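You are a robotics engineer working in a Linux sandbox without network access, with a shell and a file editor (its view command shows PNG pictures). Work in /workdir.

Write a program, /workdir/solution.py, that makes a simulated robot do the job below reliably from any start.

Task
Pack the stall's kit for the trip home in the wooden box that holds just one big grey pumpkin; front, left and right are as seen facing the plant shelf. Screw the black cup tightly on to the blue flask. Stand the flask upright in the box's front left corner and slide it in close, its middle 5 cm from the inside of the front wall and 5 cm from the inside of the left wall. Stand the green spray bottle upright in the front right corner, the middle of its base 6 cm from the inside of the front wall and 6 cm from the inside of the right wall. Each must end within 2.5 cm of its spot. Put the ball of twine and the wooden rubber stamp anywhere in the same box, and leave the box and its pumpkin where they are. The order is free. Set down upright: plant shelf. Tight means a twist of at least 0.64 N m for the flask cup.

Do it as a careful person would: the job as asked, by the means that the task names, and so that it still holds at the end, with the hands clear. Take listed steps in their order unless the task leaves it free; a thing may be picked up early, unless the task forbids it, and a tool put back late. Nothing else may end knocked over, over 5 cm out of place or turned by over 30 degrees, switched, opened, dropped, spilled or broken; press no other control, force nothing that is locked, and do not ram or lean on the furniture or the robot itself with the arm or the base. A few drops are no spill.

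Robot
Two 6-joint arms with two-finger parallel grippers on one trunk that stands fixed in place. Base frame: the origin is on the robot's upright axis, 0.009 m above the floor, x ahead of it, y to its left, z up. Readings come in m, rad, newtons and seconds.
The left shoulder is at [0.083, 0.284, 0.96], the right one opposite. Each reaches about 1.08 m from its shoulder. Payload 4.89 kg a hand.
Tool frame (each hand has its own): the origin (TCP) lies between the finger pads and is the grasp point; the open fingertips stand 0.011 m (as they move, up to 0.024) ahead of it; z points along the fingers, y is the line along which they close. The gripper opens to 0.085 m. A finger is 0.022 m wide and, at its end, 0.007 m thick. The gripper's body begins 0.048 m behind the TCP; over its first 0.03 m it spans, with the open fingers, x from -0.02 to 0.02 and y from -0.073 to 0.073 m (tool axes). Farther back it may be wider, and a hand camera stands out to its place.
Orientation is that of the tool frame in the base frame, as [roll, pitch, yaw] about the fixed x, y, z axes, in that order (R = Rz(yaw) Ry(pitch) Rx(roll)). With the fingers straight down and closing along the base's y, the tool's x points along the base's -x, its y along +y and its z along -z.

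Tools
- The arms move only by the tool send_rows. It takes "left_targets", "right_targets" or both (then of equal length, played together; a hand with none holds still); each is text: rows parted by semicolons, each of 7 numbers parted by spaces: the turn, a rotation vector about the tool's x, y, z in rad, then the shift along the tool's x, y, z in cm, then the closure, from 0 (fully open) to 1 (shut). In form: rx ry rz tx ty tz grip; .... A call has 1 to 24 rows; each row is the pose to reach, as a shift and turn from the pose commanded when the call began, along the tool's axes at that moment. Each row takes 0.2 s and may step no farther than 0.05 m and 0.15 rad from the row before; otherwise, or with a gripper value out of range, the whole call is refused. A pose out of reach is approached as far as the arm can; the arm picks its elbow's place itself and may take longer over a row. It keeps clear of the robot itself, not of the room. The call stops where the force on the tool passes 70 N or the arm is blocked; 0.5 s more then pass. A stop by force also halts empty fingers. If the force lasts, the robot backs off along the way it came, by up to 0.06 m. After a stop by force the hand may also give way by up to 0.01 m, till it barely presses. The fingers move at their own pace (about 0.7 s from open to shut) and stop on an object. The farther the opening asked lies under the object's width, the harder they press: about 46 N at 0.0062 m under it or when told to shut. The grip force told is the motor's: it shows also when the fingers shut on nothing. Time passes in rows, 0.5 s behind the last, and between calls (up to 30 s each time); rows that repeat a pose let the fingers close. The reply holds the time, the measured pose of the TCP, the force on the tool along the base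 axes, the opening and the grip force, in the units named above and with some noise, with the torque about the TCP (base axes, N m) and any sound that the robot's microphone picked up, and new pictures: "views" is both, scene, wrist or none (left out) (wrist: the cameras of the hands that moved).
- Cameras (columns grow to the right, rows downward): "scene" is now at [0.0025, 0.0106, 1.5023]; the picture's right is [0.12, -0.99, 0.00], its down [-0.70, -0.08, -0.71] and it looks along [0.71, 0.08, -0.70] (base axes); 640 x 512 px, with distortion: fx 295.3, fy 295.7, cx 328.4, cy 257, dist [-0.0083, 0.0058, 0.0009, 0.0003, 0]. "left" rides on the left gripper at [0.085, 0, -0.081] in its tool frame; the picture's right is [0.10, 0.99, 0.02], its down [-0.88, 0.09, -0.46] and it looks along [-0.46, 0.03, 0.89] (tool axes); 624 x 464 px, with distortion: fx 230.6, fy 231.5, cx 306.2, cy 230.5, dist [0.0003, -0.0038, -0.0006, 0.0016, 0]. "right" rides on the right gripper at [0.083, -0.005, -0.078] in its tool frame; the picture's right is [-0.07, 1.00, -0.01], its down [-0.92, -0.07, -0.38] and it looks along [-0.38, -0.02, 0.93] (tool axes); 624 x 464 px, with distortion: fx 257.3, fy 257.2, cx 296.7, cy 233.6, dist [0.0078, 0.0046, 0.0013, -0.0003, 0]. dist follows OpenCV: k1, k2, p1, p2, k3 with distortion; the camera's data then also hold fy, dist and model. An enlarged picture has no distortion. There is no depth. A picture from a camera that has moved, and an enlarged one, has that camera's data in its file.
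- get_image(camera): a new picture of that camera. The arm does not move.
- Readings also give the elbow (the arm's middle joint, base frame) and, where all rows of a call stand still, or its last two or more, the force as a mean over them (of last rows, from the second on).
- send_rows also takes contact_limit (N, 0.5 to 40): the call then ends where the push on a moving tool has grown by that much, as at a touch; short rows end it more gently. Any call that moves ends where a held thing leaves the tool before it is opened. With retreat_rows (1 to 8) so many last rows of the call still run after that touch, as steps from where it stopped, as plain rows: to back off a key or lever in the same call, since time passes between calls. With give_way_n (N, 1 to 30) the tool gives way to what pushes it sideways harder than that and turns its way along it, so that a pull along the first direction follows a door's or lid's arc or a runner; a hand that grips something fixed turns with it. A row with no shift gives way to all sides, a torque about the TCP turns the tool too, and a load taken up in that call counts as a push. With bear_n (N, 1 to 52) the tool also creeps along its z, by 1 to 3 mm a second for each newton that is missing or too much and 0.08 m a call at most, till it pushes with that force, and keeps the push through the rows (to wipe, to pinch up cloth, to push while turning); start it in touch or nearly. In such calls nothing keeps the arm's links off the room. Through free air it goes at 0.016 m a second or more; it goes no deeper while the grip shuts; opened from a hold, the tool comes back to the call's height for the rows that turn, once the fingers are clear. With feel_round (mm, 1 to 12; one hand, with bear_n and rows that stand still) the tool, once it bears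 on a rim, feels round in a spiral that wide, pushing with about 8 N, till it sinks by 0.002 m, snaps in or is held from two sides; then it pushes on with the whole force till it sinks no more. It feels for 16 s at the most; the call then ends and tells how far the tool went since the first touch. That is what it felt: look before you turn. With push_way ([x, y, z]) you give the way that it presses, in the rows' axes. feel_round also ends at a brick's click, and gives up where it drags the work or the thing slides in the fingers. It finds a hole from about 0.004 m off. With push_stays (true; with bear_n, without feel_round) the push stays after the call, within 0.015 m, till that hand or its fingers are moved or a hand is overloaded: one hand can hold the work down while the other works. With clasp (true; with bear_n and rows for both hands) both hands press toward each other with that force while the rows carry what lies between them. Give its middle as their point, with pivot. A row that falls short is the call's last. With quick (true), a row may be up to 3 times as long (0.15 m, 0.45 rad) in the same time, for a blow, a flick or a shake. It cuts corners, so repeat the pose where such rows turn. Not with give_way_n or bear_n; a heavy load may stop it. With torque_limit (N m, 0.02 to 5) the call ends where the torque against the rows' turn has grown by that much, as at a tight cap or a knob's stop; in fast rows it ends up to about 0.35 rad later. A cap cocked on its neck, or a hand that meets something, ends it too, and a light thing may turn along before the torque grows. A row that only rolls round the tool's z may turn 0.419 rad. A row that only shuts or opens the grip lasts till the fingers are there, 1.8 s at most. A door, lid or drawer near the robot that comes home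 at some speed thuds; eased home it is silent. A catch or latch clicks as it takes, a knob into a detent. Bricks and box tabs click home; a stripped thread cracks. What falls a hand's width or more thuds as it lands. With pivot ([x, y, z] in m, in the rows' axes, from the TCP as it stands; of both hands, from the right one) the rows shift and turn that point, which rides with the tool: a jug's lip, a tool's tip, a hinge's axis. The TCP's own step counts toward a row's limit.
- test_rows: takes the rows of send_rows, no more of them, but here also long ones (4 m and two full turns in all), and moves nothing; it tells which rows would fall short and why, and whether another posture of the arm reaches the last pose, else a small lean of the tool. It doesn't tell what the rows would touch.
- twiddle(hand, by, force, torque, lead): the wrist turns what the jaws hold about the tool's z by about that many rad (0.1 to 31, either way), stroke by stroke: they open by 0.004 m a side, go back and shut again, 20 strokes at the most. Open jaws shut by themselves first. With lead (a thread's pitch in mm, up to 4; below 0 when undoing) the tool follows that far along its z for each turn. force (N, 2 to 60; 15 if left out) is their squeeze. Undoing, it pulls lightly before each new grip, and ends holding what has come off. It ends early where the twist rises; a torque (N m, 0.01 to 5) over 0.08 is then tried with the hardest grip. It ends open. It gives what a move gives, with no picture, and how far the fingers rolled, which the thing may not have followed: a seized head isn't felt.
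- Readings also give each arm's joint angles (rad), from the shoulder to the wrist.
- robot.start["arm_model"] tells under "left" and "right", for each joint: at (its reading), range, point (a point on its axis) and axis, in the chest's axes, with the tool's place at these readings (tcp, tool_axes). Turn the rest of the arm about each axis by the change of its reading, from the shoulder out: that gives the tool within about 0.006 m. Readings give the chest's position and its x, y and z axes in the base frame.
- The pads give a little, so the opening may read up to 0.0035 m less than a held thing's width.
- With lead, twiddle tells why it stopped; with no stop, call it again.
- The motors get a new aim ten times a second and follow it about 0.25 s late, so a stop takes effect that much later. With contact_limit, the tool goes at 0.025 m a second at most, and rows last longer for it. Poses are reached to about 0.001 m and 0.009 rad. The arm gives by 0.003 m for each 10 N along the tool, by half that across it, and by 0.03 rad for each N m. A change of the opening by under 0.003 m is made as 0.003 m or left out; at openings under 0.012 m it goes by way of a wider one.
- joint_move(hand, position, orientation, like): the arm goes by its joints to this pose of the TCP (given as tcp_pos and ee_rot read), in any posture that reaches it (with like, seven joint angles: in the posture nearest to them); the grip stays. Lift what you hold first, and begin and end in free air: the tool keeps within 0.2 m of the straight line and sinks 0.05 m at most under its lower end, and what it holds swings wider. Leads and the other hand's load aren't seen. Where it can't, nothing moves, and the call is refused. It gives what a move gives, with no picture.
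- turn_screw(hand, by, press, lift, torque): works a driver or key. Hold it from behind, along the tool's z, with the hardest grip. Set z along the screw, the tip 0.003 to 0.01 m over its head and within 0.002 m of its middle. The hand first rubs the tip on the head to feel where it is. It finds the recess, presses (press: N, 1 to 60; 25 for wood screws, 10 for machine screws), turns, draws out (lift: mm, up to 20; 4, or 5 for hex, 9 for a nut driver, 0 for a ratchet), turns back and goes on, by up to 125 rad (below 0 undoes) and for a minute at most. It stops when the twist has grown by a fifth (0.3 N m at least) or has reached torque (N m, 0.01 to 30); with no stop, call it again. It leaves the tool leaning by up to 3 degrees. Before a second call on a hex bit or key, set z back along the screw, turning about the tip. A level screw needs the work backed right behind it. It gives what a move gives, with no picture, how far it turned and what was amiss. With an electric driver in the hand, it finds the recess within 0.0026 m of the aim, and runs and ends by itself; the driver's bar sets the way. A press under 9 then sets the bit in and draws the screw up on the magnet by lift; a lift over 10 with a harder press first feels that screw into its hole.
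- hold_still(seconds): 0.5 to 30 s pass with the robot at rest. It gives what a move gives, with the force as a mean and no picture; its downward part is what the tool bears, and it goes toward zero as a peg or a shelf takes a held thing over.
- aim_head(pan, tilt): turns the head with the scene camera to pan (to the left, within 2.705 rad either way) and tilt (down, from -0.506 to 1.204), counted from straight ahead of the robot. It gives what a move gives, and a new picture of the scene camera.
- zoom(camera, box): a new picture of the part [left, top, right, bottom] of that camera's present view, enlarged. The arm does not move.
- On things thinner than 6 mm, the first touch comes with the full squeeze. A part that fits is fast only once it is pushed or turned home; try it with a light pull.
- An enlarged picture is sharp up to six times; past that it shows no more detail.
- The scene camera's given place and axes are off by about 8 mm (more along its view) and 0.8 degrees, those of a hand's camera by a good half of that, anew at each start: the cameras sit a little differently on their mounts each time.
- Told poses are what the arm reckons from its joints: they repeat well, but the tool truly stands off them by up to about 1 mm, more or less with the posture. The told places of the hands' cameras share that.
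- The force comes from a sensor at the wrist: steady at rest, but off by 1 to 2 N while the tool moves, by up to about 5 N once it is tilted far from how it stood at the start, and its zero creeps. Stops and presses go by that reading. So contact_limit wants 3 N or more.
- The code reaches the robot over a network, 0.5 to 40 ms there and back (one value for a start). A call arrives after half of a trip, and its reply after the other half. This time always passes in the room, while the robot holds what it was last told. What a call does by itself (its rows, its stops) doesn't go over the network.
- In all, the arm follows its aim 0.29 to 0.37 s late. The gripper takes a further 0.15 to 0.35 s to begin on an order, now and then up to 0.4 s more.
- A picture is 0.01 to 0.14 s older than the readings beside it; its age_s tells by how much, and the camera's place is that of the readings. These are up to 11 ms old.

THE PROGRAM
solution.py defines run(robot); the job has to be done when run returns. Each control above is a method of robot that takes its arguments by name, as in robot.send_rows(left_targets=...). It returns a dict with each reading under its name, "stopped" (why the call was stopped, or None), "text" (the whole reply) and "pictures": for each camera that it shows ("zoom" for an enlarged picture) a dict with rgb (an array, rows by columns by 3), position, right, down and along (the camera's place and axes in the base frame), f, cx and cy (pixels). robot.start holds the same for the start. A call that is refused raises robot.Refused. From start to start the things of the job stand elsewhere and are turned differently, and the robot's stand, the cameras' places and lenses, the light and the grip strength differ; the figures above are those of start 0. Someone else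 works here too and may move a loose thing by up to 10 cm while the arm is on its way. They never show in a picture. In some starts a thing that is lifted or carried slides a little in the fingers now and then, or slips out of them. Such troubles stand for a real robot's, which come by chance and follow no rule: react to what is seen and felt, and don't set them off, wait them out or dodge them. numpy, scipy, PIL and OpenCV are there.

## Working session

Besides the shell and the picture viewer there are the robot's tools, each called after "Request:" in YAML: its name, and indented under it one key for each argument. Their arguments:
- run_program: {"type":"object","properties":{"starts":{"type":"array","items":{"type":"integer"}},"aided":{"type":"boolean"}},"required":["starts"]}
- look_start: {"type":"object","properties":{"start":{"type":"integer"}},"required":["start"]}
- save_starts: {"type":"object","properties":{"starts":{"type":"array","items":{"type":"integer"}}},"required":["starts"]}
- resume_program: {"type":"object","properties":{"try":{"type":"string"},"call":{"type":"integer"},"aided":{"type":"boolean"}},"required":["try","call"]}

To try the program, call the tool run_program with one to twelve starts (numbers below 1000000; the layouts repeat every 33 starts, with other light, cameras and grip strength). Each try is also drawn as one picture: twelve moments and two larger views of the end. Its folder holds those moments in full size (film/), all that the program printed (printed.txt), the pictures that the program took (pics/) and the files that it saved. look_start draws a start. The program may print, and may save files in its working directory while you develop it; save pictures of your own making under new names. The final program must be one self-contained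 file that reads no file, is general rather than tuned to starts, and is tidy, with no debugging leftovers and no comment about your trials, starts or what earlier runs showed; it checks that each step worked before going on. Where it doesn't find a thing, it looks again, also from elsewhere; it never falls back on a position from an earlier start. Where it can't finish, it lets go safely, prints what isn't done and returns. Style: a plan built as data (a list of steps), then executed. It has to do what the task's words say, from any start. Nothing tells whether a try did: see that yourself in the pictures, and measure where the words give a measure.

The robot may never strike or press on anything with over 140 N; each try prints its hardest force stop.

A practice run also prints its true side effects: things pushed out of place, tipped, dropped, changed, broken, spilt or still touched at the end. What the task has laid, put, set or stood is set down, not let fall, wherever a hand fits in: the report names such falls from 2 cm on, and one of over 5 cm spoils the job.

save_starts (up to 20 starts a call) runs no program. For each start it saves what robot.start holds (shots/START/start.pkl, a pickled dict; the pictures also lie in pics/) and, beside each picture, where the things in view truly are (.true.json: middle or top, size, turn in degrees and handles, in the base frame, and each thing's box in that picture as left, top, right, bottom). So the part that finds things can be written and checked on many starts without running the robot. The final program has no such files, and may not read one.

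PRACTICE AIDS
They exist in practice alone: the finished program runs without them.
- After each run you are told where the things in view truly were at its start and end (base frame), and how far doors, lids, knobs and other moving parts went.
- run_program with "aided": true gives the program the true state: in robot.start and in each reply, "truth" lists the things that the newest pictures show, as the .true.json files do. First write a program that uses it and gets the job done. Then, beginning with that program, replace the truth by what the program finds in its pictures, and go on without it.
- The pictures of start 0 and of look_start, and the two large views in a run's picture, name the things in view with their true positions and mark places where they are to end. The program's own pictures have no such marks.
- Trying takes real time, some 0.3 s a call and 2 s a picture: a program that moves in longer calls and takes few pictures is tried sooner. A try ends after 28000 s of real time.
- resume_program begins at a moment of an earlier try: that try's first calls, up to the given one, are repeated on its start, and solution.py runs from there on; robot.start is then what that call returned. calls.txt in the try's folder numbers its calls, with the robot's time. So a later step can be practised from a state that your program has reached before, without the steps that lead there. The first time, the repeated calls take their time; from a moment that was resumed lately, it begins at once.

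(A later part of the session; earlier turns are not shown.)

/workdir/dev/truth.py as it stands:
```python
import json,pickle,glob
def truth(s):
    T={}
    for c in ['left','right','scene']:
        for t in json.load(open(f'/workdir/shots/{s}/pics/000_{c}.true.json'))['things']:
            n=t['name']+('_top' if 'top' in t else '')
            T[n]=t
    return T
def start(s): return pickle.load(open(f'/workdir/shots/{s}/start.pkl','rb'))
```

View /workdir/dev/m0.jpg

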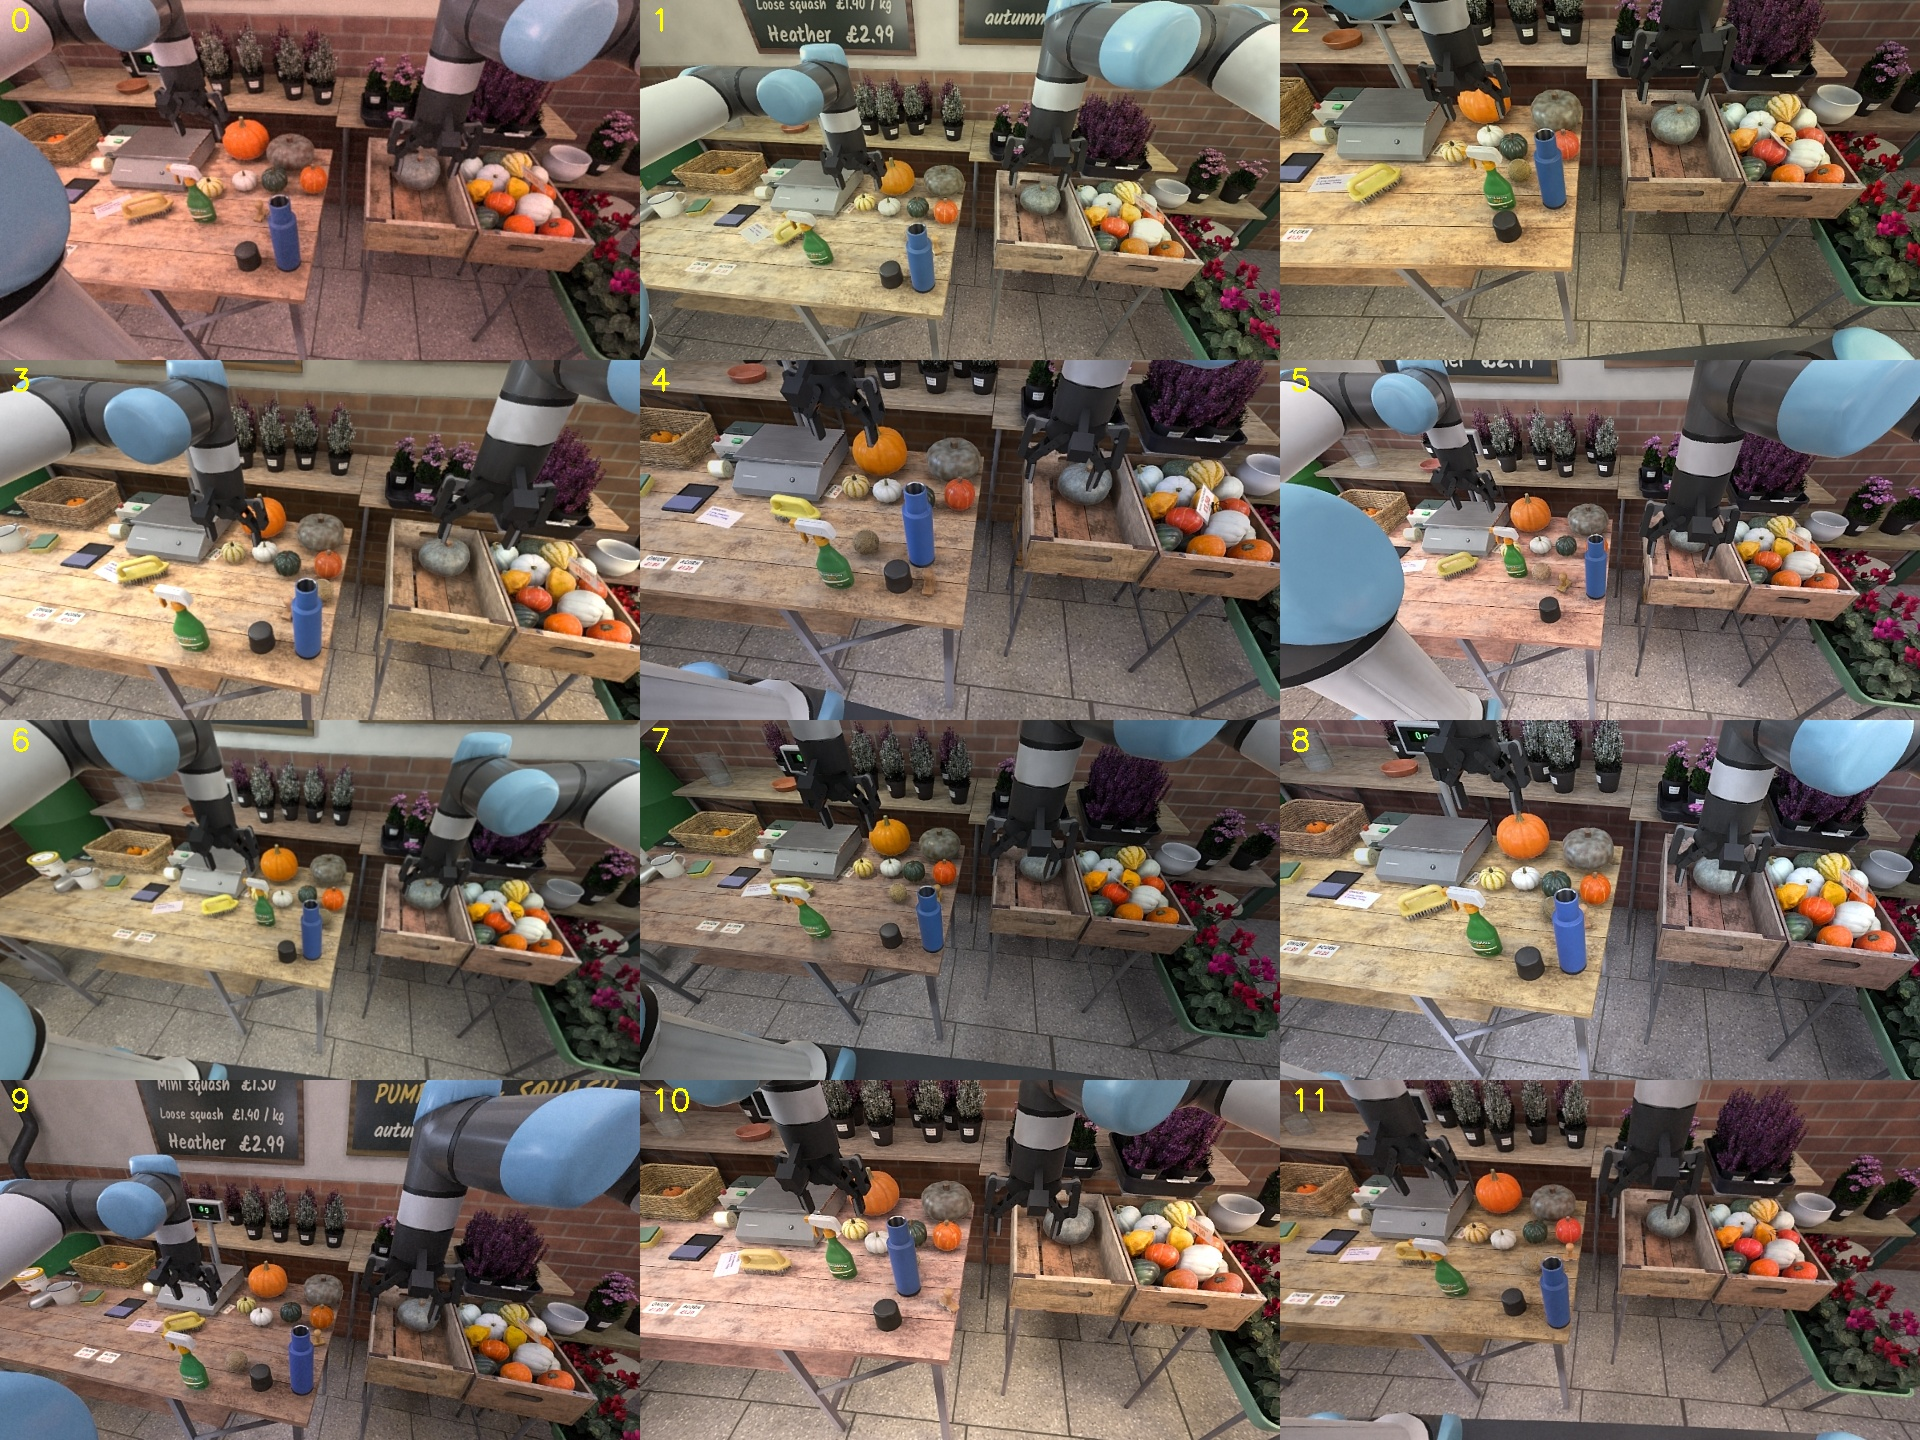

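```bash
cd /workdir/dev; python3 -c "
from truth import *
import numpy as np, cv2
for c in ('left','right'):
  for k in range(1):
    ims=[]
    for s in range(k*9,k*9+9):
        im=start(s%33)['pictures'][c]['rgb'][:,:,::-1]
        im=cv2.putText(im.copy(),str(s),(10,30),0,1,(0,255,255),2); ims.append(im)
    cv2.imwrite(f'm{c}{k}.jpg',np.vstack([np.hstack(ims[i*3:i*3+3]) for i in range(3)]))
"
python3 -c "
from truth import *
import numpy as np
# positions in the box (room) frame
for s in range(33):
    T=truth(s); b=T['left wooden box_top']; a=np.radians(b['yaw']+90); R=np.array([[np.cos(a),np.sin(a)],[-np.sin(a),np.cos(a)]])
    P={n:np.array(T[n]['centre'][:2]) for n in ['flask cup','vacuum flask','plant mister','twine ball','rubber stamp']}
    k=list(P)
    dm=min((np.linalg.norm(P[x]-P[y]),x,y) for x in k for y in k if x<y)
    print(s,*[np.round(R@(P[n]-b['top'][:2]),2) for n in P], round(dm[0],3),dm[1:])
"
```

```text
0 [-0.38  0.51] [-0.37  0.39] [-0.21  0.74] [-0.23  0.43] [-0.18  0.53] 0.114 ('rubber stamp', 'twine ball')
1 [-0.38  0.51] [-0.38  0.4 ] [-0.32  0.81] [-0.18  0.49] [-0.22  0.39] 0.11 ('rubber stamp', 'twine ball')
2 [-0.38  0.51] [-0.25  0.39] [-0.27  0.56] [-0.15  0.52] [-0.14  0.42] 0.098 ('rubber stamp', 'twine ball')
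3 [-0.38  0.51] [-0.37  0.38] [-0.42  0.71] [-0.16  0.38] [-0.25  0.47] 0.126 ('rubber stamp', 'twine ball')
4 [-0.38  0.51] [-0.28  0.47] [-0.4   0.69] [-0.27  0.64] [-0.38  0.43] 0.085 ('flask cup', 'rubber stamp')
5 [-0.37  0.52] [-0.25  0.37] [-0.17  0.71] [-0.18  0.59] [-0.23  0.49] 0.11 ('rubber stamp', 'twine ball')
6 [-0.38  0.51] [-0.35  0.42] [-0.21  0.67] [-0.16  0.41] [-0.26  0.43] 0.091 ('rubber stamp', 'vacuum flask')
7 [-0.38  0.51] [-0.38  0.36] [-0.38  0.8 ] [-0.15  0.55] [-0.14  0.39] 0.151 ('flask cup', 'vacuum flask')
8 [-0.38  0.51] [-0.34  0.4 ] [-0.33  0.66] [-0.17  0.5 ] [-0.17  0.41] 0.097 ('rubber stamp', 'twine ball')
9 [-0.38  0.51] [-0.36  0.37] [-0.43  0.74] [-0.33  0.63] [-0.14  0.37] 0.121 ('flask cup', 'twine ball')
10 [-0.38  0.51] [-0.24  0.48] [-0.2   0.72] [-0.15  0.5 ] [-0.3   0.35] 0.097 ('twine ball', 'vacuum flask')
11 [-0.38  0.51] [-0.41  0.36] [-0.33  0.74] [-0.19  0.49] [-0.13  0.36] 0.145 ('rubber stamp', 'twine ball')
12 [-0.38  0.51] [-0.37  0.38] [-0.36  0.62] [-0.25  0.39] [-0.14  0.54] 0.103 ('flask cup', 'plant mister')
13 [-0.37  0.52] [-0.27  0.46] [-0.13  0.6 ] [-0.15  0.37] [-0.23  0.57] 0.109 ('rubber stamp', 'vacuum flask')
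14 [-0.38  0.52] [-0.33  0.38] [-0.4   0.75] [-0.14  0.58] [-0.21  0.43] 0.124 ('rubber stamp', 'vacuum flask')
15 [-0.38  0.51] [-0.4   0.36] [-0.33  0.71] [-0.16  0.59] [-0.22  0.35] 0.154 ('flask cup', 'vacuum flask')
16 [-0.38  0.51] [-0.37  0.39] [-0.46  0.5 ] [-0.25  0.47] [-0.19  0.59] 0.087 ('flask cup', 'plant mister')
17 [-0.38  0.51] [-0.39  0.4 ] [-0.4   0.76] [-0.25  0.46] [-0.23  0.38] 0.083 ('rubber stamp', 'twine ball')
18 [-0.38  0.51] [-0.41  0.36] [-0.16  0.73] [-0.18  0.61] [-0.29  0.43] 0.12 ('plant mister', 'twine ball')
19 [-0.38  0.51] [-0.39  0.38] [-0.47  0.53] [-0.16  0.37] [-0.31  0.47] 0.081 ('flask cup', 'rubber stamp')
20 [-0.37  0.52] [-0.37  0.37] [-0.26  0.52] [-0.15  0.62] [-0.25  0.43] 0.09 ('plant mister', 'rubber stamp')
21 [-0.38  0.51] [-0.25  0.46] [-0.4   0.63] [-0.14  0.62] [-0.16  0.37] 0.119 ('flask cup', 'plant mister')
22 [-0.37  0.52] [-0.24  0.59] [-0.15  0.68] [-0.27  0.39] [-0.23  0.49] 0.099 ('rubber stamp', 'vacuum flask')
23 [-0.38  0.51] [-0.38  0.37] [-0.33  0.68] [-0.25  0.36] [-0.25  0.46] 0.099 ('rubber stamp', 'twine ball')
24 [-0.38  0.51] [-0.4   0.38] [-0.26  0.69] [-0.16  0.62] [-0.28  0.45] 0.117 ('flask cup', 'rubber stamp')
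25 [-0.37  0.52] [-0.41  0.41] [-0.26  0.72] [-0.2   0.52] [-0.18  0.36] 0.115 ('flask cup', 'vacuum flask')
26 [-0.38  0.51] [-0.38  0.4 ] [-0.22  0.69] [-0.25  0.5 ] [-0.26  0.39] 0.107 ('rubber stamp', 'twine ball')
27 [-0.38  0.51] [-0.41  0.39] [-0.25  0.64] [-0.15  0.66] [-0.32  0.41] 0.098 ('rubber stamp', 'vacuum flask')
28 [-0.37  0.52] [-0.34  0.41] [-0.13  0.45] [-0.22  0.48] [-0.19  0.34] 0.098 ('plant mister', 'twine ball')
29 [-0.38  0.52] [-0.27  0.57] [-0.18  0.69] [-0.21  0.38] [-0.31  0.4 ] 0.107 ('rubber stamp', 'twine ball')
30 [-0.38  0.52] [-0.38  0.37] [-0.31  0.81] [-0.21  0.4 ] [-0.15  0.59] 0.147 ('flask cup', 'vacuum flask')
31 [-0.38  0.51] [-0.28  0.41] [-0.19  0.71] [-0.23  0.51] [-0.18  0.38] 0.104 ('rubber stamp', 'vacuum flask')
32 [-0.38  0.51] [-0.33  0.38] [-0.18  0.57] [-0.16  0.44] [-0.46  0.43] 0.117 ('flask cup', 'rubber stamp')
```

View /workdir/dev/mleft0.jpg

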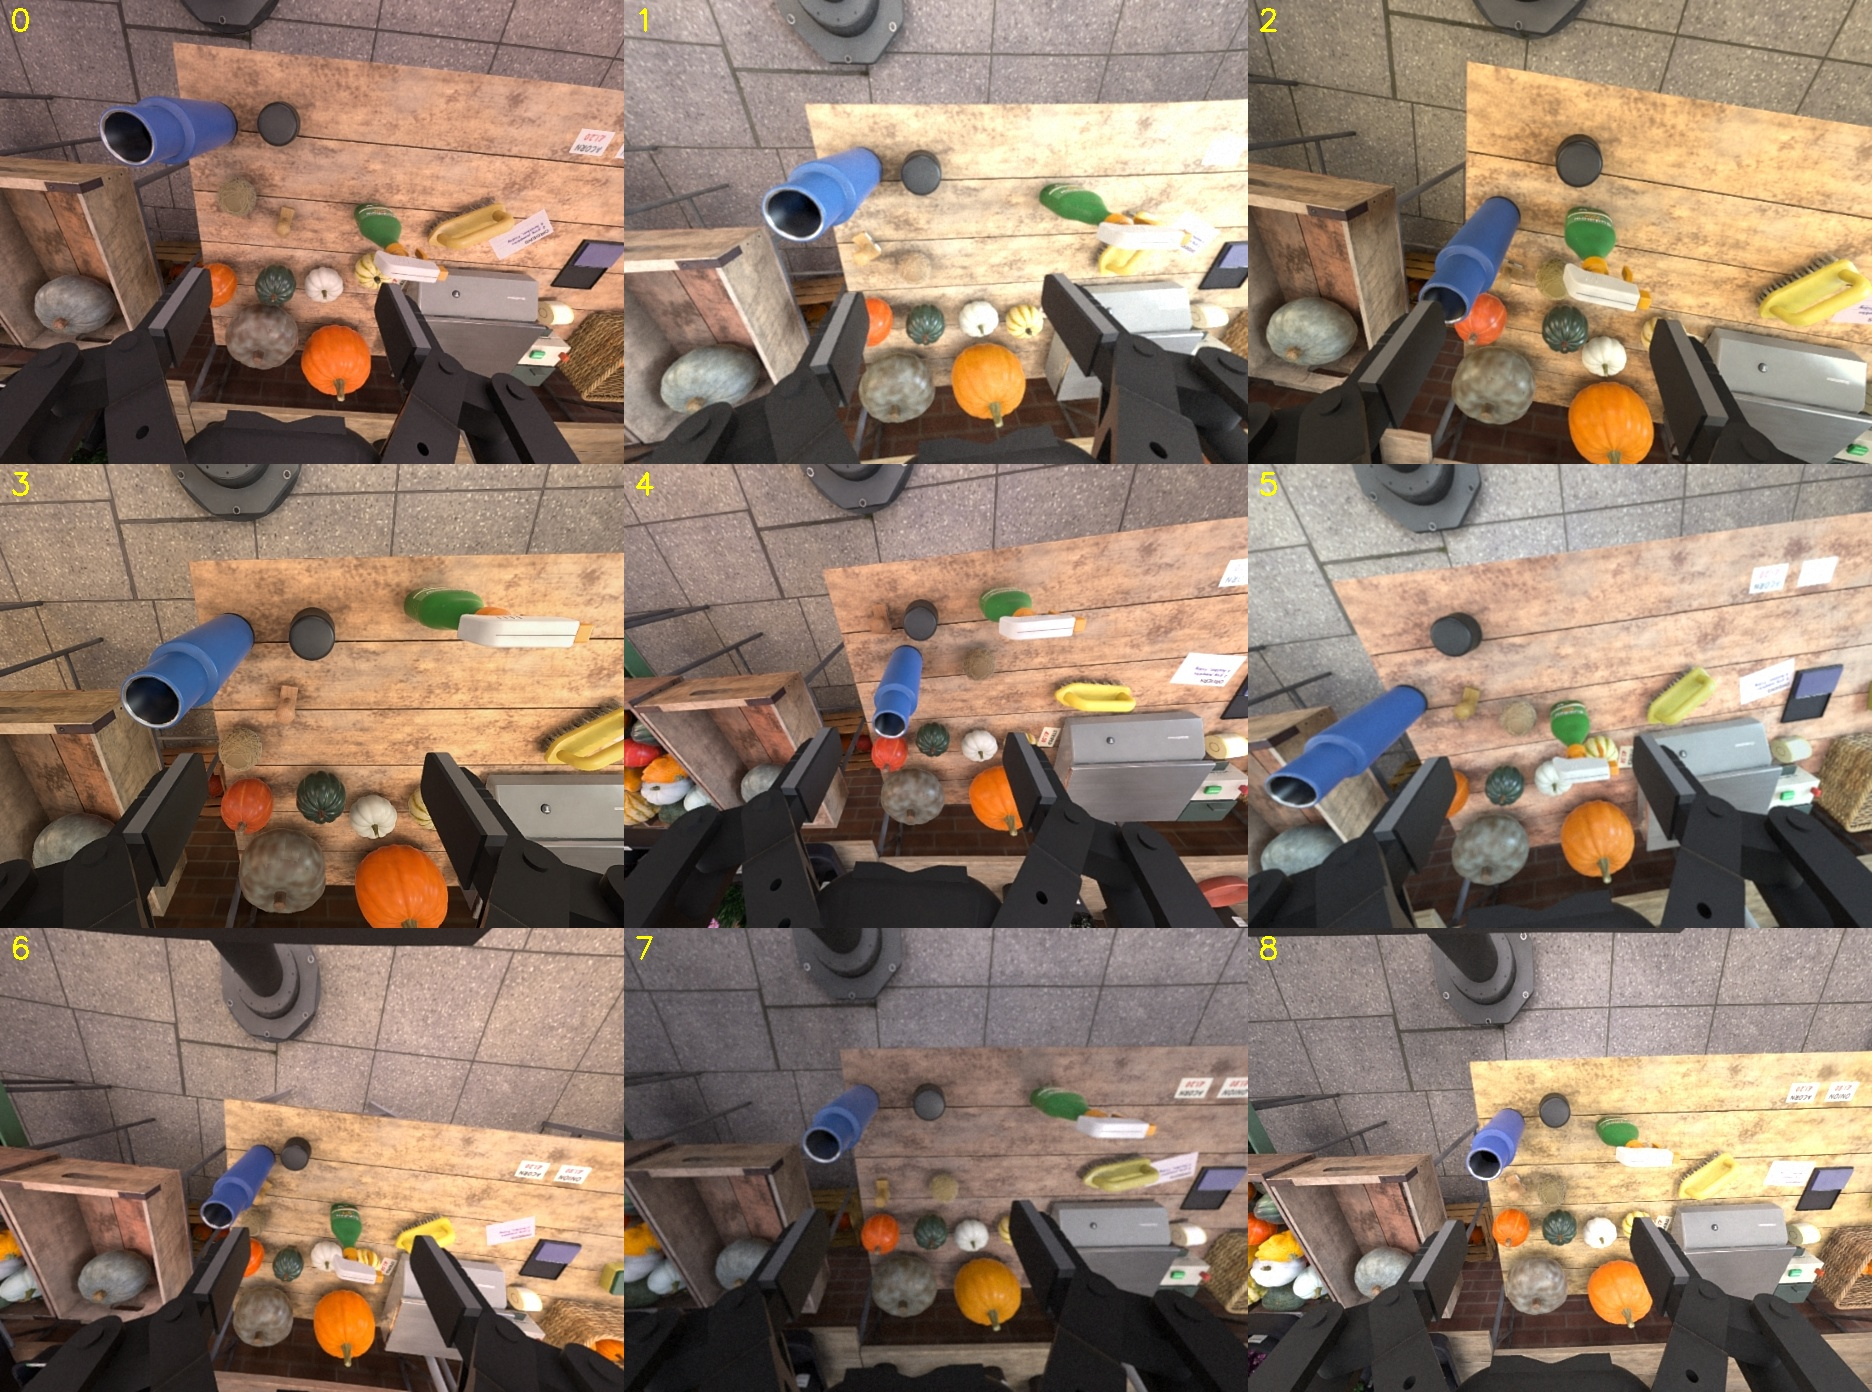

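```bash
cd /workdir; cat > dev/base0.py <<'E'
import numpy as np, cv2, pickle, time
from scipy.spatial.transform import Rotation as Rot
DOWN=np.diag([-1.,1,-1])
def Rz(a): return Rot.from_euler('z',a).as_matrix()
def Ry(a): return Rot.from_euler('y',a).as_matrix()
def Rx(a): return Rot.from_euler('x',a).as_matrix()
class B:
    def __init__(s,robot):
        s.r=robot; s.st=dict(robot.start); s.grip={'left':0,'right':0}; s.T={}; s.upd(robot.start); s.log=[]
    def upd(s,d):
        s.st.update(d)
        for t in d.get('truth',[]) or []:
            s.T[t['name']+('_top' if 'top' in t else '')]=t
        return d
    def pose(s,h): return np.array(s.st[h+'_tcp_pos']),Rot.from_euler('xyz',s.st[h+'_ee_rot']).as_matrix()
    def move(s,h,p=None,R=None,step=0.04,turn=0.13,**kw):
        while True:
            p0,R0=s.pose(h)
            if p is None: p=p0
            if R is None: R=R0
            t=R0.T@(np.array(p)-p0); w=Rot.from_matrix(R0.T@R).as_rotvec()
            n=max(1,int(np.ceil(max(np.linalg.norm(t)/step,np.linalg.norm(w)/turn))))
            rows=[[*(w*k/n),*(100*t*k/n),s.grip[h]] for k in range(1,min(n,24)+1)]
            d=s.rows(h,rows,**kw)
            if d['stopped']: print('STOP',d['stopped']); return d
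            if n<=24: return d
    def rows(s,h,rows,**kw):
        return s.upd(s.r.send_rows(**{h+'_targets':';'.join(' '.join(f'{v:.5f}' for v in r) for r in rows)},**kw))
    def setgrip(s,h,g):
        s.grip[h]=g; return s.rows(h,[[0]*6+[g]]*2)
    def pic(s,c,tag=''):
        d=s.upd(s.r.get_image(camera=c)); p=d['pictures'][c]; s.keep(c,p,tag); return p
    def keep(s,c,p,tag):
        s.log.append(dict(cam=c,tag=tag,pic=p,pose=s.pose(c) if c!='scene' else None,truth=dict(s.T)))
    def zoom(s,c,p,X,half,tag=''):
        v=np.array(X)-p['position']; z=v@p['along']; u=p['cx']+p['f']*(v@p['right'])/z; w=p['cy']+p['f']*(v@p['down'])/z
        r=p['f']*half/z
        H,W=p['rgb'].shape[:2]
        d=s.upd(s.r.zoom(camera=c,box=[int(max(0,u-r)),int(max(0,w-r)),int(min(W,u+r)),int(min(H,w+r))]))
        s.keep(c,d['pictures']['zoom'],'zoom '+tag); return d
    def save(s): pickle.dump(s.log,open('log.pkl','wb'))
E
cat dev/base0.py > solution.py; cat >> solution.py <<'E'
def run(robot):
    b=B(robot)
    print([m for m in dir(robot) if not m.startswith('_')])
    sc=robot.start['pictures']['scene']
    for n,h in (('flask cup',.06),('vacuum flask',.15),('plant mister',.14),('rubber stamp',.07),('left wooden box',.3)):
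        d=b.zoom('scene',sc,b.T[n]['centre'],h,n)
    print(d['text']); print(d.keys()); print({k:(v if k!='rgb' else v.shape) for k,v in d['pictures']['zoom'].items()})
    for p,R in [((.6,.30,1.12),DOWN),((.6,.35,1.12),DOWN),((.6,.40,1.12),DOWN),((.62,.38,1.12),Rz(1.2)@DOWN),((.62,.38,1.12),Rz(-1.2)@DOWN),((.66,.36,1.12),Ry(.4)@DOWN),((.5,.36,1.1),Ry(-.4)@DOWN),((.42,.40,.95),Ry(-.8)@DOWN)]:
        t=time.time(); d=b.move('left',p,R); print(time.time()-t,d['time'],np.round(b.pose('left')[0]-p,4),np.round(Rot.from_matrix(R.T@b.pose('left')[1]).as_rotvec(),4),d['left_joint angles'],d['left_force'])
        t=time.time(); pic=b.pic('left'); print('pic',time.time()-t,b.st['time'])
    print(d['text'])
    for n,h in (('twine ball',.06),('plant mister',.14),('rubber stamp',.06)):
        d=b.zoom('left',pic,b.T[n]['centre'],h,n)
    b.move('left',(.42,.45,1.2),DOWN)
    for p,R in [((.7,-.22,1.08),DOWN),((.7,-.17,1.08),DOWN),((.78,-.19,1.05),Rz(1.5)@DOWN),((.78,-.19,1.05),Rz(-1.5)@DOWN),((.80,-.19,1.0),Rz(-3)@DOWN)]:
        d=b.move('right',p,R); print(d['time'],np.round(b.pose('right')[0]-p,4),np.round(Rot.from_matrix(R.T@b.pose('right')[1]).as_rotvec(),4),d['right_joint angles'])
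        b.pic('right')
    b.pic('scene')
    b.save()
E
```

```text
(no output)
```

Request:
run_program:
  starts: [0]
  aided: true

```text
start 0: the program ran to its end; ended at 35 s after 36 calls; force stops 0; side effects: none; picture: runs/003_start0/film.png
truly, at the start (base frame, m): flask cup middle [0.528, 0.32, 0.784], turned -90.0 degrees; vacuum flask middle [0.539, 0.199, 0.877], turned -154.0 degrees; left wooden box top [0.906, -0.194, 0.72], turned -90.0 degrees; plant mister middle [0.695, 0.542, 0.863], turned -90.0 degrees; twine ball middle [0.672, 0.238, 0.787], turned 45.0 degrees; left wooden box middle [0.908, -0.193, 0.778], turned -90.0 degrees; rubber stamp middle [0.726, 0.338, 0.79], turned -11.0 degrees; plant mister trigger middle [0.695, 0.572, 0.931], turned to -0.0 degrees (shut 0.0, open 20.0)
truly, at the end (base frame, m): flask cup middle [0.528, 0.32, 0.784], turned -90.0 degrees; vacuum flask middle [0.539, 0.199, 0.877], turned -154.0 degrees; left wooden box top [0.906, -0.194, 0.72], turned -90.0 degrees; plant mister middle [0.695, 0.542, 0.863], turned -90.0 degrees; twine ball middle [0.672, 0.238, 0.787], turned 45.0 degrees; left wooden box middle [0.908, -0.193, 0.778], turned -90.0 degrees; rubber stamp middle [0.726, 0.338, 0.79], turned -11.0 degrees; pattypan squash middle [0.868, -0.413, 0.838], turned 59.0 degrees; acorn squash middle [0.748, -0.417, 0.799], turned 141.0 degrees; aster header card middle [1.098, -0.124, 0.974], turned -90.0 degrees; onion squash middle [0.8, -0.472, 0.838], turned -72.0 degrees; small pumpkin middle [0.813, -0.408, 0.759], turned -140.0 degrees; large grey pumpkin middle [1.04, -0.241, 0.776], turned -64.0 degrees; onion squash middle [0.932, -0.418, 0.76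], turned -111.0 degrees; grey-green squash middle [0.7, -0.444, 0.761], turned -175.0 degrees; white pumpkin middle [1.017, -0.415, 0.826], turned 54.0 degrees
truly, parts that move: plant mister trigger turns from 0 (shut) to 20 (open) degrees: -0 at the start, -0 to -0 on the way, -0 at the end
6]
pic 0.6123664379119873 2.7
0.8372981548309326 3.8 [ 0.     -0.0003  0.0006] [ 0.0016 -0.     -0.0004] [-0.215, 0.075, 0.0, 1.55, 1.625, 1.569, -0.215] [0.0, 0.2, 0.0]
pic 0.6370830535888672 3.8
1.9790284633636475 6.5 [0.0003 0.0001 0.    ] [-0.0046 -0.      0.0014] [-0.169, 0.129, 0.0, 1.489, 1.614, 1.573, 1.03] [-0.2, 0.5, 0.0]
pic 1.0525598526000977 6.5
3.3680944442749023 11.0 [ 0.0004  0.0001 -0.0001] [-0.0004 -0.002  -0.0024] [-0.171, 0.127, 0.0, 1.494, 1.62, 1.569, -1.367] [0.7, -0.3, 0.1]
pic 0.6792004108428955 11.0
1.9836134910583496 13.7 [-0.0012 -0.0004  0.0001] [-0.0014 -0.003  -0.0004] [-0.106, 0.49, 0.0, 0.96, 1.058, 1.614, -0.099] [0.5, -1.1, -0.8]
pic 0.8573439121246338 13.7
1.4938600063323975 15.8 [ 0.0006  0.0008 -0.0009] [ 0.0036 -0.003   0.007 ] [-0.225, -0.37, 0.0, 2.128, 2.152, 1.48, -0.213] [-0.5, 1.0, 0.4]
pic 0.7847805023193359 15.8
1.3632900714874268 17.5 [ 0.0114 -0.0065  0.0237] [-0.0011  0.064   0.0027] [-0.56, -0.613, 0.0, 2.765, 2.808, 1.208, -0.438] [-1.0, 1.8, 1.8]
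pic 0.8543686866760254 17.5
time: 17.5
left_tcp_pos: [0.4314, 0.3935, 0.9737]
left_ee_rot: [3.138, 0.736, 3.138]
left_force: [-1.0, 1.8, 1.8]
left_ft_torque: [-0.18, 0.1, -0.17]
left_gripper_width: 0.0851
left_grip_force: 0.2
left_joint angles: [-0.56, -0.613, 0.0, 2.765, 2.808, 1.208, -0.438]
left_elbow: [-0.1431, 0.2841, 1.3081]
left hand out of reach, approached as far as the arm can: row 5 (row 5: the arm would meet the robot's body; short by 0.026 m and 0.052 rad)
right_tcp_pos: [0.4617, -0.1094, 1.18]
right_ee_rot: [3.141, 0.0, 3.14]
right_force: [-0.3, -0.2, -0.3]
right_ft_torque: [0.02, -0.03, 0.0]
right_gripper_width: 0.0851
right_grip_force: 0.0
right_joint angles: [0.391, -0.002, 0.0, 1.478, 1.477, 1.571, 0.391]
right_elbow: [0.0571, -0.414, 1.3848]
left joints allow a turn about the tool's z of: [2.618, -3.491]
chest position: [-0.0, 0.0001, 0.96]
chest axes: [[1.0, 0.0, 0.0], [0.0, 1.0, 0.0], [0.0, 0.0, 1.0]]
head pan, tilt: [0.119, 0.778]
21.8 [-0.0002 -0.0003  0.0003] [-0.0016  0.002   0.0016] [0.101, 0.401, 0.0, 1.244, 1.642, 1.569, 0.101]
22.9 [ 0.     -0.0001 -0.0005] [0.0016 0.     0.0016] [0.176, 0.443, 0.0, 1.183, 1.627, 1.573, 0.178]
26.0 [-0.0002  0.0007 -0.0001] [ 0.0004 -0.002  -0.0046] [0.131, 0.634, 0.0, 0.963, 1.599, 1.569, -1.374]
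31.5 [0.0008 0.0003 0.0007] [ 0.0016 -0.004   0.0006] [0.133, 0.639, 0.0, 0.953, 1.588, 1.574, 1.634]
34.6 [-0.0011 -0.0015  0.0012] [ 0.0068  0.0048 -0.0644] [0.124, 0.691, 0.0, 0.991, 1.688, 1.564, 3.06]
```

```bash
cd /workdir; ls runs/003_start0 runs/003_start0/pics; head -30 runs/003_start0/printed.txt | cut -c1-600; head -20 runs/003_start0/calls.txt | cut -c1-200; cat > dev/mont.py <<'E'
import numpy as np, cv2
def mont(ims,cols,path,h=None):
    h=h or ims[0].shape[0]
    ims=[cv2.resize(i,(int(i.shape[1]*h/i.shape[0]),h),interpolation=cv2.INTER_AREA) for i in ims]
    rows=[np.hstack(ims[i:i+cols]) for i in range(0,len(ims),cols)]
    W=max(r.shape[1] for r in rows)
    cv2.imwrite(path,np.vstack([np.pad(r,((0,0),(0,W-r.shape[1]),(0,0))) for r in rows])[:,:,::-1])
E
cd dev; python3 -c "
import pickle; from mont import *
L=pickle.load(open('../runs/003_start0/log.pkl','rb'))
mont([l['pic']['rgb'] for l in L if 'zoom' in l['tag']],4,'a.jpg',420)
mont([l['pic']['rgb'] for l in L if l['cam']!='left' and 'zoom' not in l['tag']],3,'b.jpg',420)
"
```

```text
runs/003_start0:
calls.txt
film
film.png
log.pkl
pics
printed.txt
solution.py

runs/003_start0/pics:
000_left.json
000_left.png
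000_right.json
000_right.png
000_scene.json
000_scene.png
001_zoom.json
001_zoom.png
002_zoom.json
002_zoom.png
003_zoom.json
003_zoom.png
004_zoom.json
004_zoom.png
005_zoom.json
005_zoom.png
007_left.json
007_left.png
009_left.json
009_left.png
011_left.json
011_left.png
014_left.json
014_left.png
016_left.json
016_left.png
019_left.json
019_left.png
021_left.json
021_left.png
023_left.json
023_left.png
024_zoom.json
024_zoom.png
025_zoom.json
025_zoom.png
026_zoom.json
026_zoom.png
030_right.json
030_right.png
032_right.json
032_right.png
035_right.json
035_right.png
038_right.json
038_right.png
040_right.json
040_right.png
041_scene.json
041_scene.png
['Refused', 'start']
3.28 times; it has an f, cx and cy of its own
dict_keys(['stopped', 'text', '3.28 times; it has an f, cx and cy of its own', 'truth', 'pictures'])
{'position': array([0.0025, 0.0106, 1.5023]), 'right': array([ 0.1191, -0.9929,  0.    ]), 'down': array([-0.6968, -0.0836, -0.7124]), 'along': array([ 0.7073,  0.0849, -0.7018]), 'f': 968.0, 'cx': 56.7, 'cy': 341.7, 'age_s': 0.101, 'rgb': (512, 640, 3)}
1.2152397632598877 1.6 [-0.0001 -0.0003  0.    ] [-0.0004  0.     -0.0004] [-0.024, 0.106, 0.0, 1.517, 1.623, 1.571, -0.026] [-0.3, 0.1, 0.6]
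pic 0.8933703899383545 1.6
0.8882298469543457 2.7 [-0.0002  0.0004 -0.0004] [ 0.0016 -0.     -0.0004] [-0.12, 0.086, 0.0, 1.541, 1.627, 1.569, -0.122] [-1.1, 0.3, 0.6]
pic 0.6123664379119873 2.7
0.8372981548309326 3.8 [ 0.     -0.0003  0.0006] [ 0.0016 -0.     -0.0004] [-0.215, 0.075, 0.0, 1.55, 1.625, 1.569, -0.215] [0.0, 0.2, 0.0]
pic 0.6370830535888672 3.8
1.9790284633636475 6.5 [0.0003 0.0001 0.    ] [-0.0046 -0.      0.0014] [-0.169, 0.129, 0.0, 1.489, 1.614, 1.573, 1.03] [-0.2, 0.5, 0.0]
pic 1.0525598526000977 6.5
3.3680944442749023 11.0 [ 0.0004  0.0001 -0.0001] [-0.0004 -0.002  -0.0024] [-0.171, 0.127, 0.0, 1.494, 1.62, 1.569, -1.367] [0.7, -0.3, 0.1]
pic 0.6792004108428955 11.0
1.9836134910583496 13.7 [-0.0012 -0.0004  0.0001] [-0.0014 -0.003  -0.0004] [-0.106, 0.49, 0.0, 0.96, 1.058, 1.614, -0.099] [0.5, -1.1, -0.8]
pic 0.8573439121246338 13.7
1.4938600063323975 15.8 [ 0.0006  0.0008 -0.0009] [ 0.0036 -0.003   0.007 ] [-0.225, -0.37, 0.0, 2.128, 2.152, 1.48, -0.213] [-0.5, 1.0, 0.4]
pic 0.7847805023193359 15.8
1.3632900714874268 17.5 [ 0.0114 -0.0065  0.0237] [-0.0011  0.064   0.0027] [-0.56, -0.613, 0.0, 2.765, 2.808, 1.208, -0.438] [-1.0, 1.8, 1.8]
pic 0.8543686866760254 17.5
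time: 17.5
left_tcp_pos: [0.4314, 0.3935, 0.9737]
left_ee_rot: [3.138, 0.736, 3.138]
left_force: [-1.0, 1.8, 1.8]
left_ft_torque: [-0.18, 0.1, -0.17]
left_gripper_width: 0.0851
left_grip_force: 0.2
left_joint angles: [-0.56, -0.613, 0.0, 2.765, 2.808, 1.208, -0.438]
left_elbow: [-0.1431, 0.2841, 1.3081]
left hand out of reach, approached as far as the arm can: row 5 (row 5: the arm would meet the robot's body; short by 0.026 m and 0.052 rad)
1 0.0 s zoom
2 0.1 s zoom
3 0.1 s zoom
4 0.1 s zoom
5 0.1 s zoom
6 1.6 s send_rows
7 1.6 s get_image
8 2.7 s send_rows
9 2.7 s get_image
10 3.8 s send_rows
11 3.8 s get_image
12 6.5 s send_rows
13 6.5 s get_image
14 11.0 s send_rows
15 11.0 s get_image
16 13.7 s send_rows
17 13.7 s get_image
18 15.8 s send_rows
19 15.8 s get_image
20 17.5 s send_rows
```

View /workdir/dev/a.jpg

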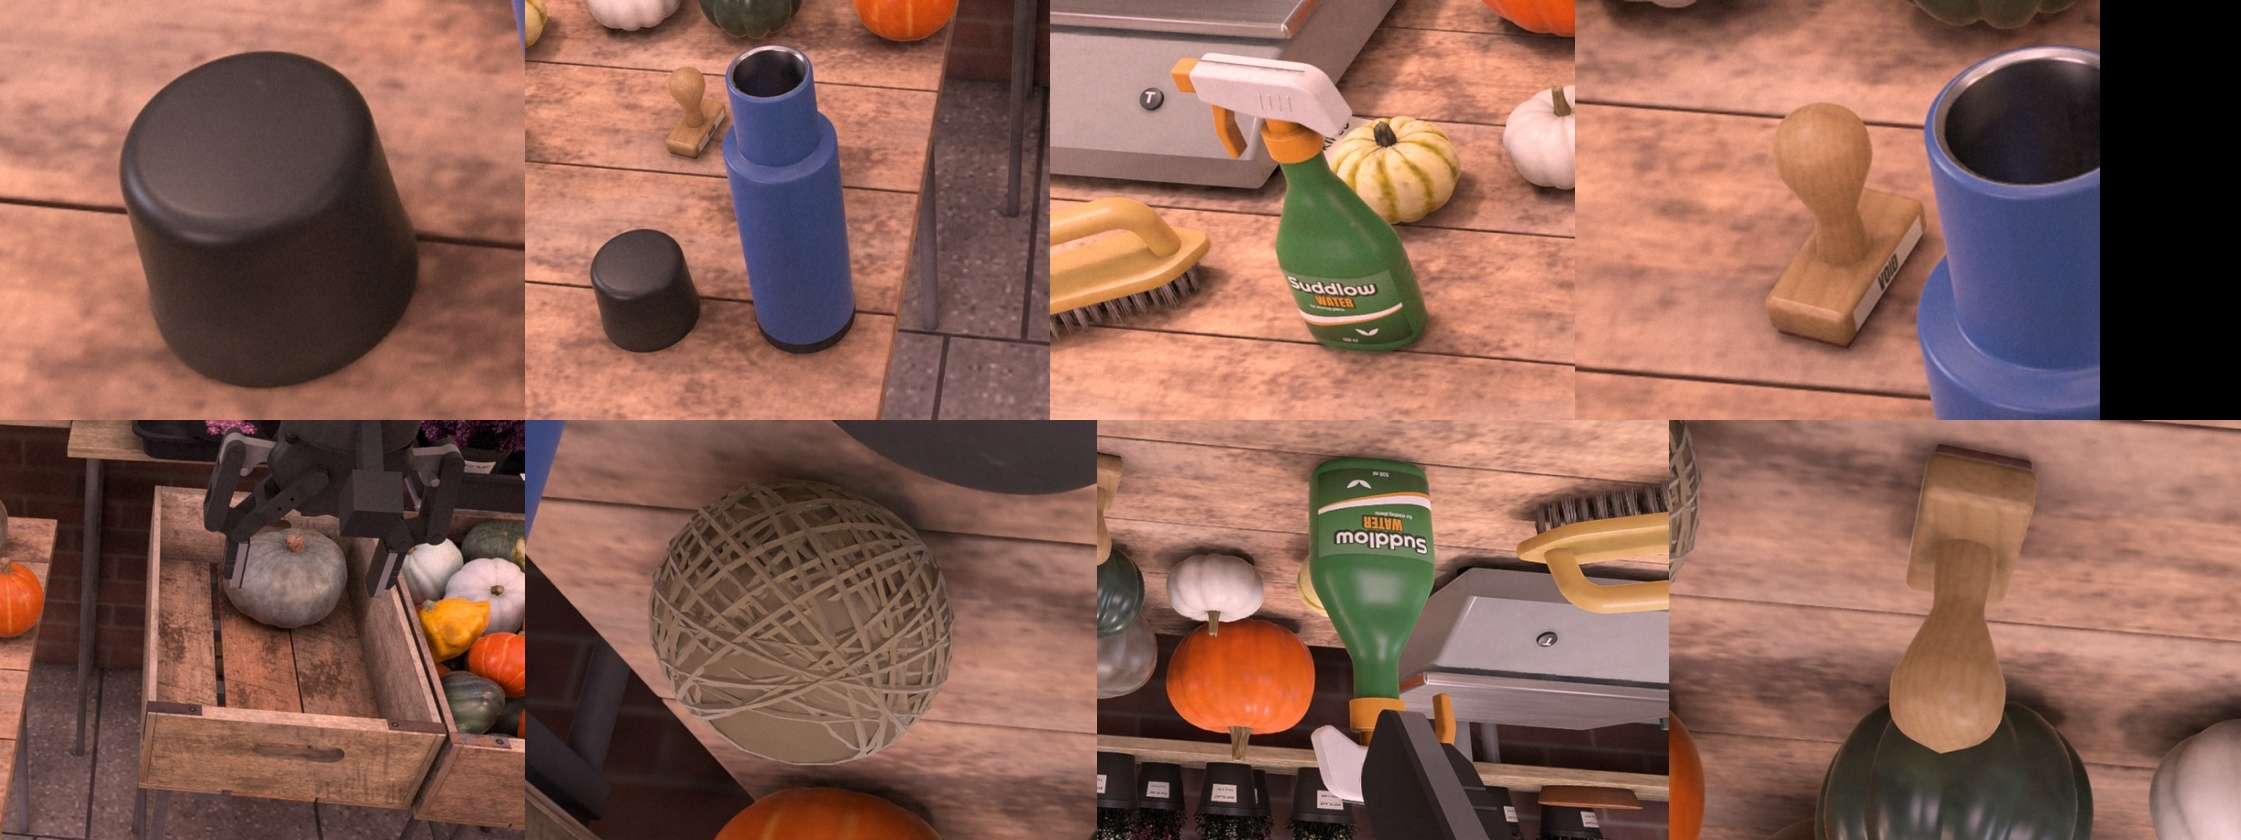

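View /workdir/dev/b.jpg

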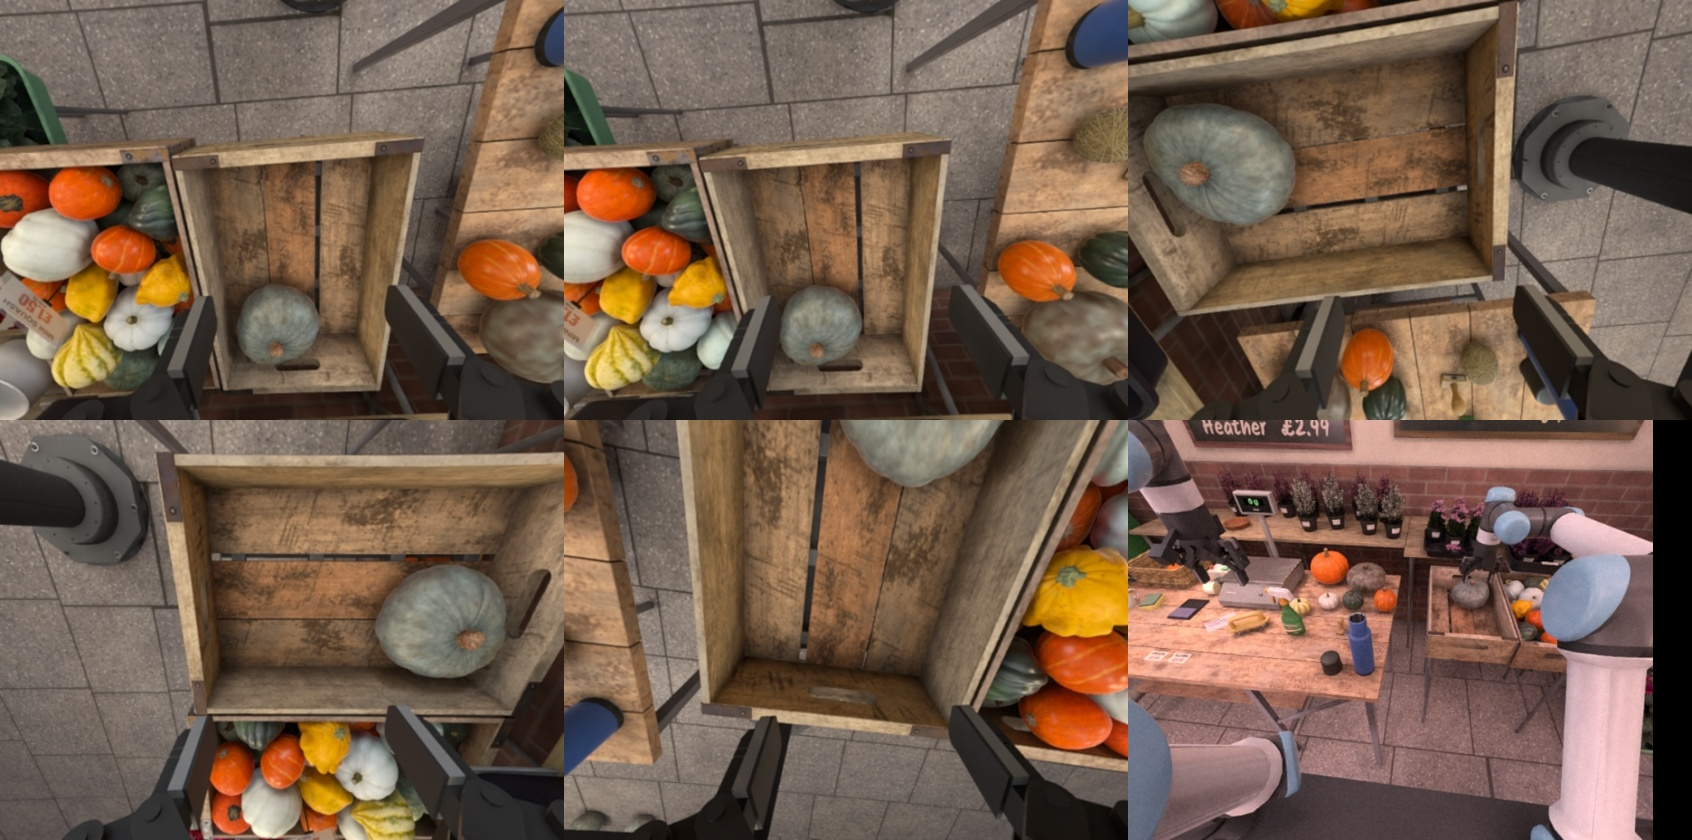

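```bash
cd /workdir; cat dev/base0.py > solution.py; cat >> solution.py <<'E'
def ori(psi,phi): return Rz(psi)@Ry(-phi)@DOWN
def brief(tag,d,h='left'):
    known=('time','left_','right_','chest','head')
    print(tag,d['time'],d['stopped'],[d[h+'_'+k] for k in ('tcp_pos','ee_rot','force','ft_torque','gripper_width','grip_force')],[l for l in d['text'].split('\n') if not l.startswith(known)])
def run(robot):
    b=B(robot)
    sc=robot.start['pictures']['scene']
    F=np.array(b.T['vacuum flask']['centre']); z0=b.T['vacuum flask']['foot_top_z'][0]; C=np.array(b.T['flask cup']['centre'])
    def snap(t): b.zoom('scene',sc,[F[0],F[1],z0+.2],.16,t); print('   ',b.T['flask cup'],b.T['vacuum flask'])
    b.move('left',[C[0],C[1],z0+.36],ori(0,0))
    b.move('left',[C[0],C[1],z0+.36],ori(-1.57,0))
    b.move('left',[C[0],C[1],z0+.10],ori(-1.57,0)); b.pic('left')
    brief('down',b.move('left',[C[0],C[1],z0+.038],ori(-1.57,0),contact_limit=6)); b.pic('left')
    brief('grip',b.setgrip('left',1))
    brief('up',b.move('left',[C[0],C[1],z0+.33],ori(-1.57,0))); b.pic('left')
    a=np.arctan2(F[1]+.42,F[0]-.06)-.15; R=ori(a,np.radians(80)); G=np.array([F[0],F[1],z0+.15])
    brief('r0',b.move('right',G-.13*R[:,2]+[0,0,.12],R),'right')
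    brief('r1',b.move('right',G-.10*R[:,2],R),'right'); b.pic('right')
    brief('r2',b.move('right',G-.002*R[:,2],R,contact_limit=4),'right'); b.pic('right')
    brief('rg',b.setgrip('right',1),'right'); snap('held')
    b.move('left',[F[0],F[1],z0+.33],ori(0,0))
    brief('over',b.move('left',[F[0],F[1],z0+.305],ori(0,0))); b.pic('left'); snap('over'); b.pic('right')
    brief('ins',b.move('left',[F[0],F[1],z0+.22],ori(0,0),step=.004,contact_limit=6)); snap('ins')
    for k in range(3):
        d=b.upd(robot.twiddle(hand='left',by=20,force=20,torque=0.9,lead=3)); brief('tw',d); print(d['right_ft_torque'],d['right_force']); snap('tw')
        if d['stopped']: break
    b.grip['left']=0; b.setgrip('left',0)
    b.move('left',[F[0],F[1],z0+.33]); b.pic('left'); snap('end')
    b.setgrip('right',0); b.move('right',G-.10*R[:,2],R); b.pic('scene')
    b.save()
E
```

```text
(no output)
```

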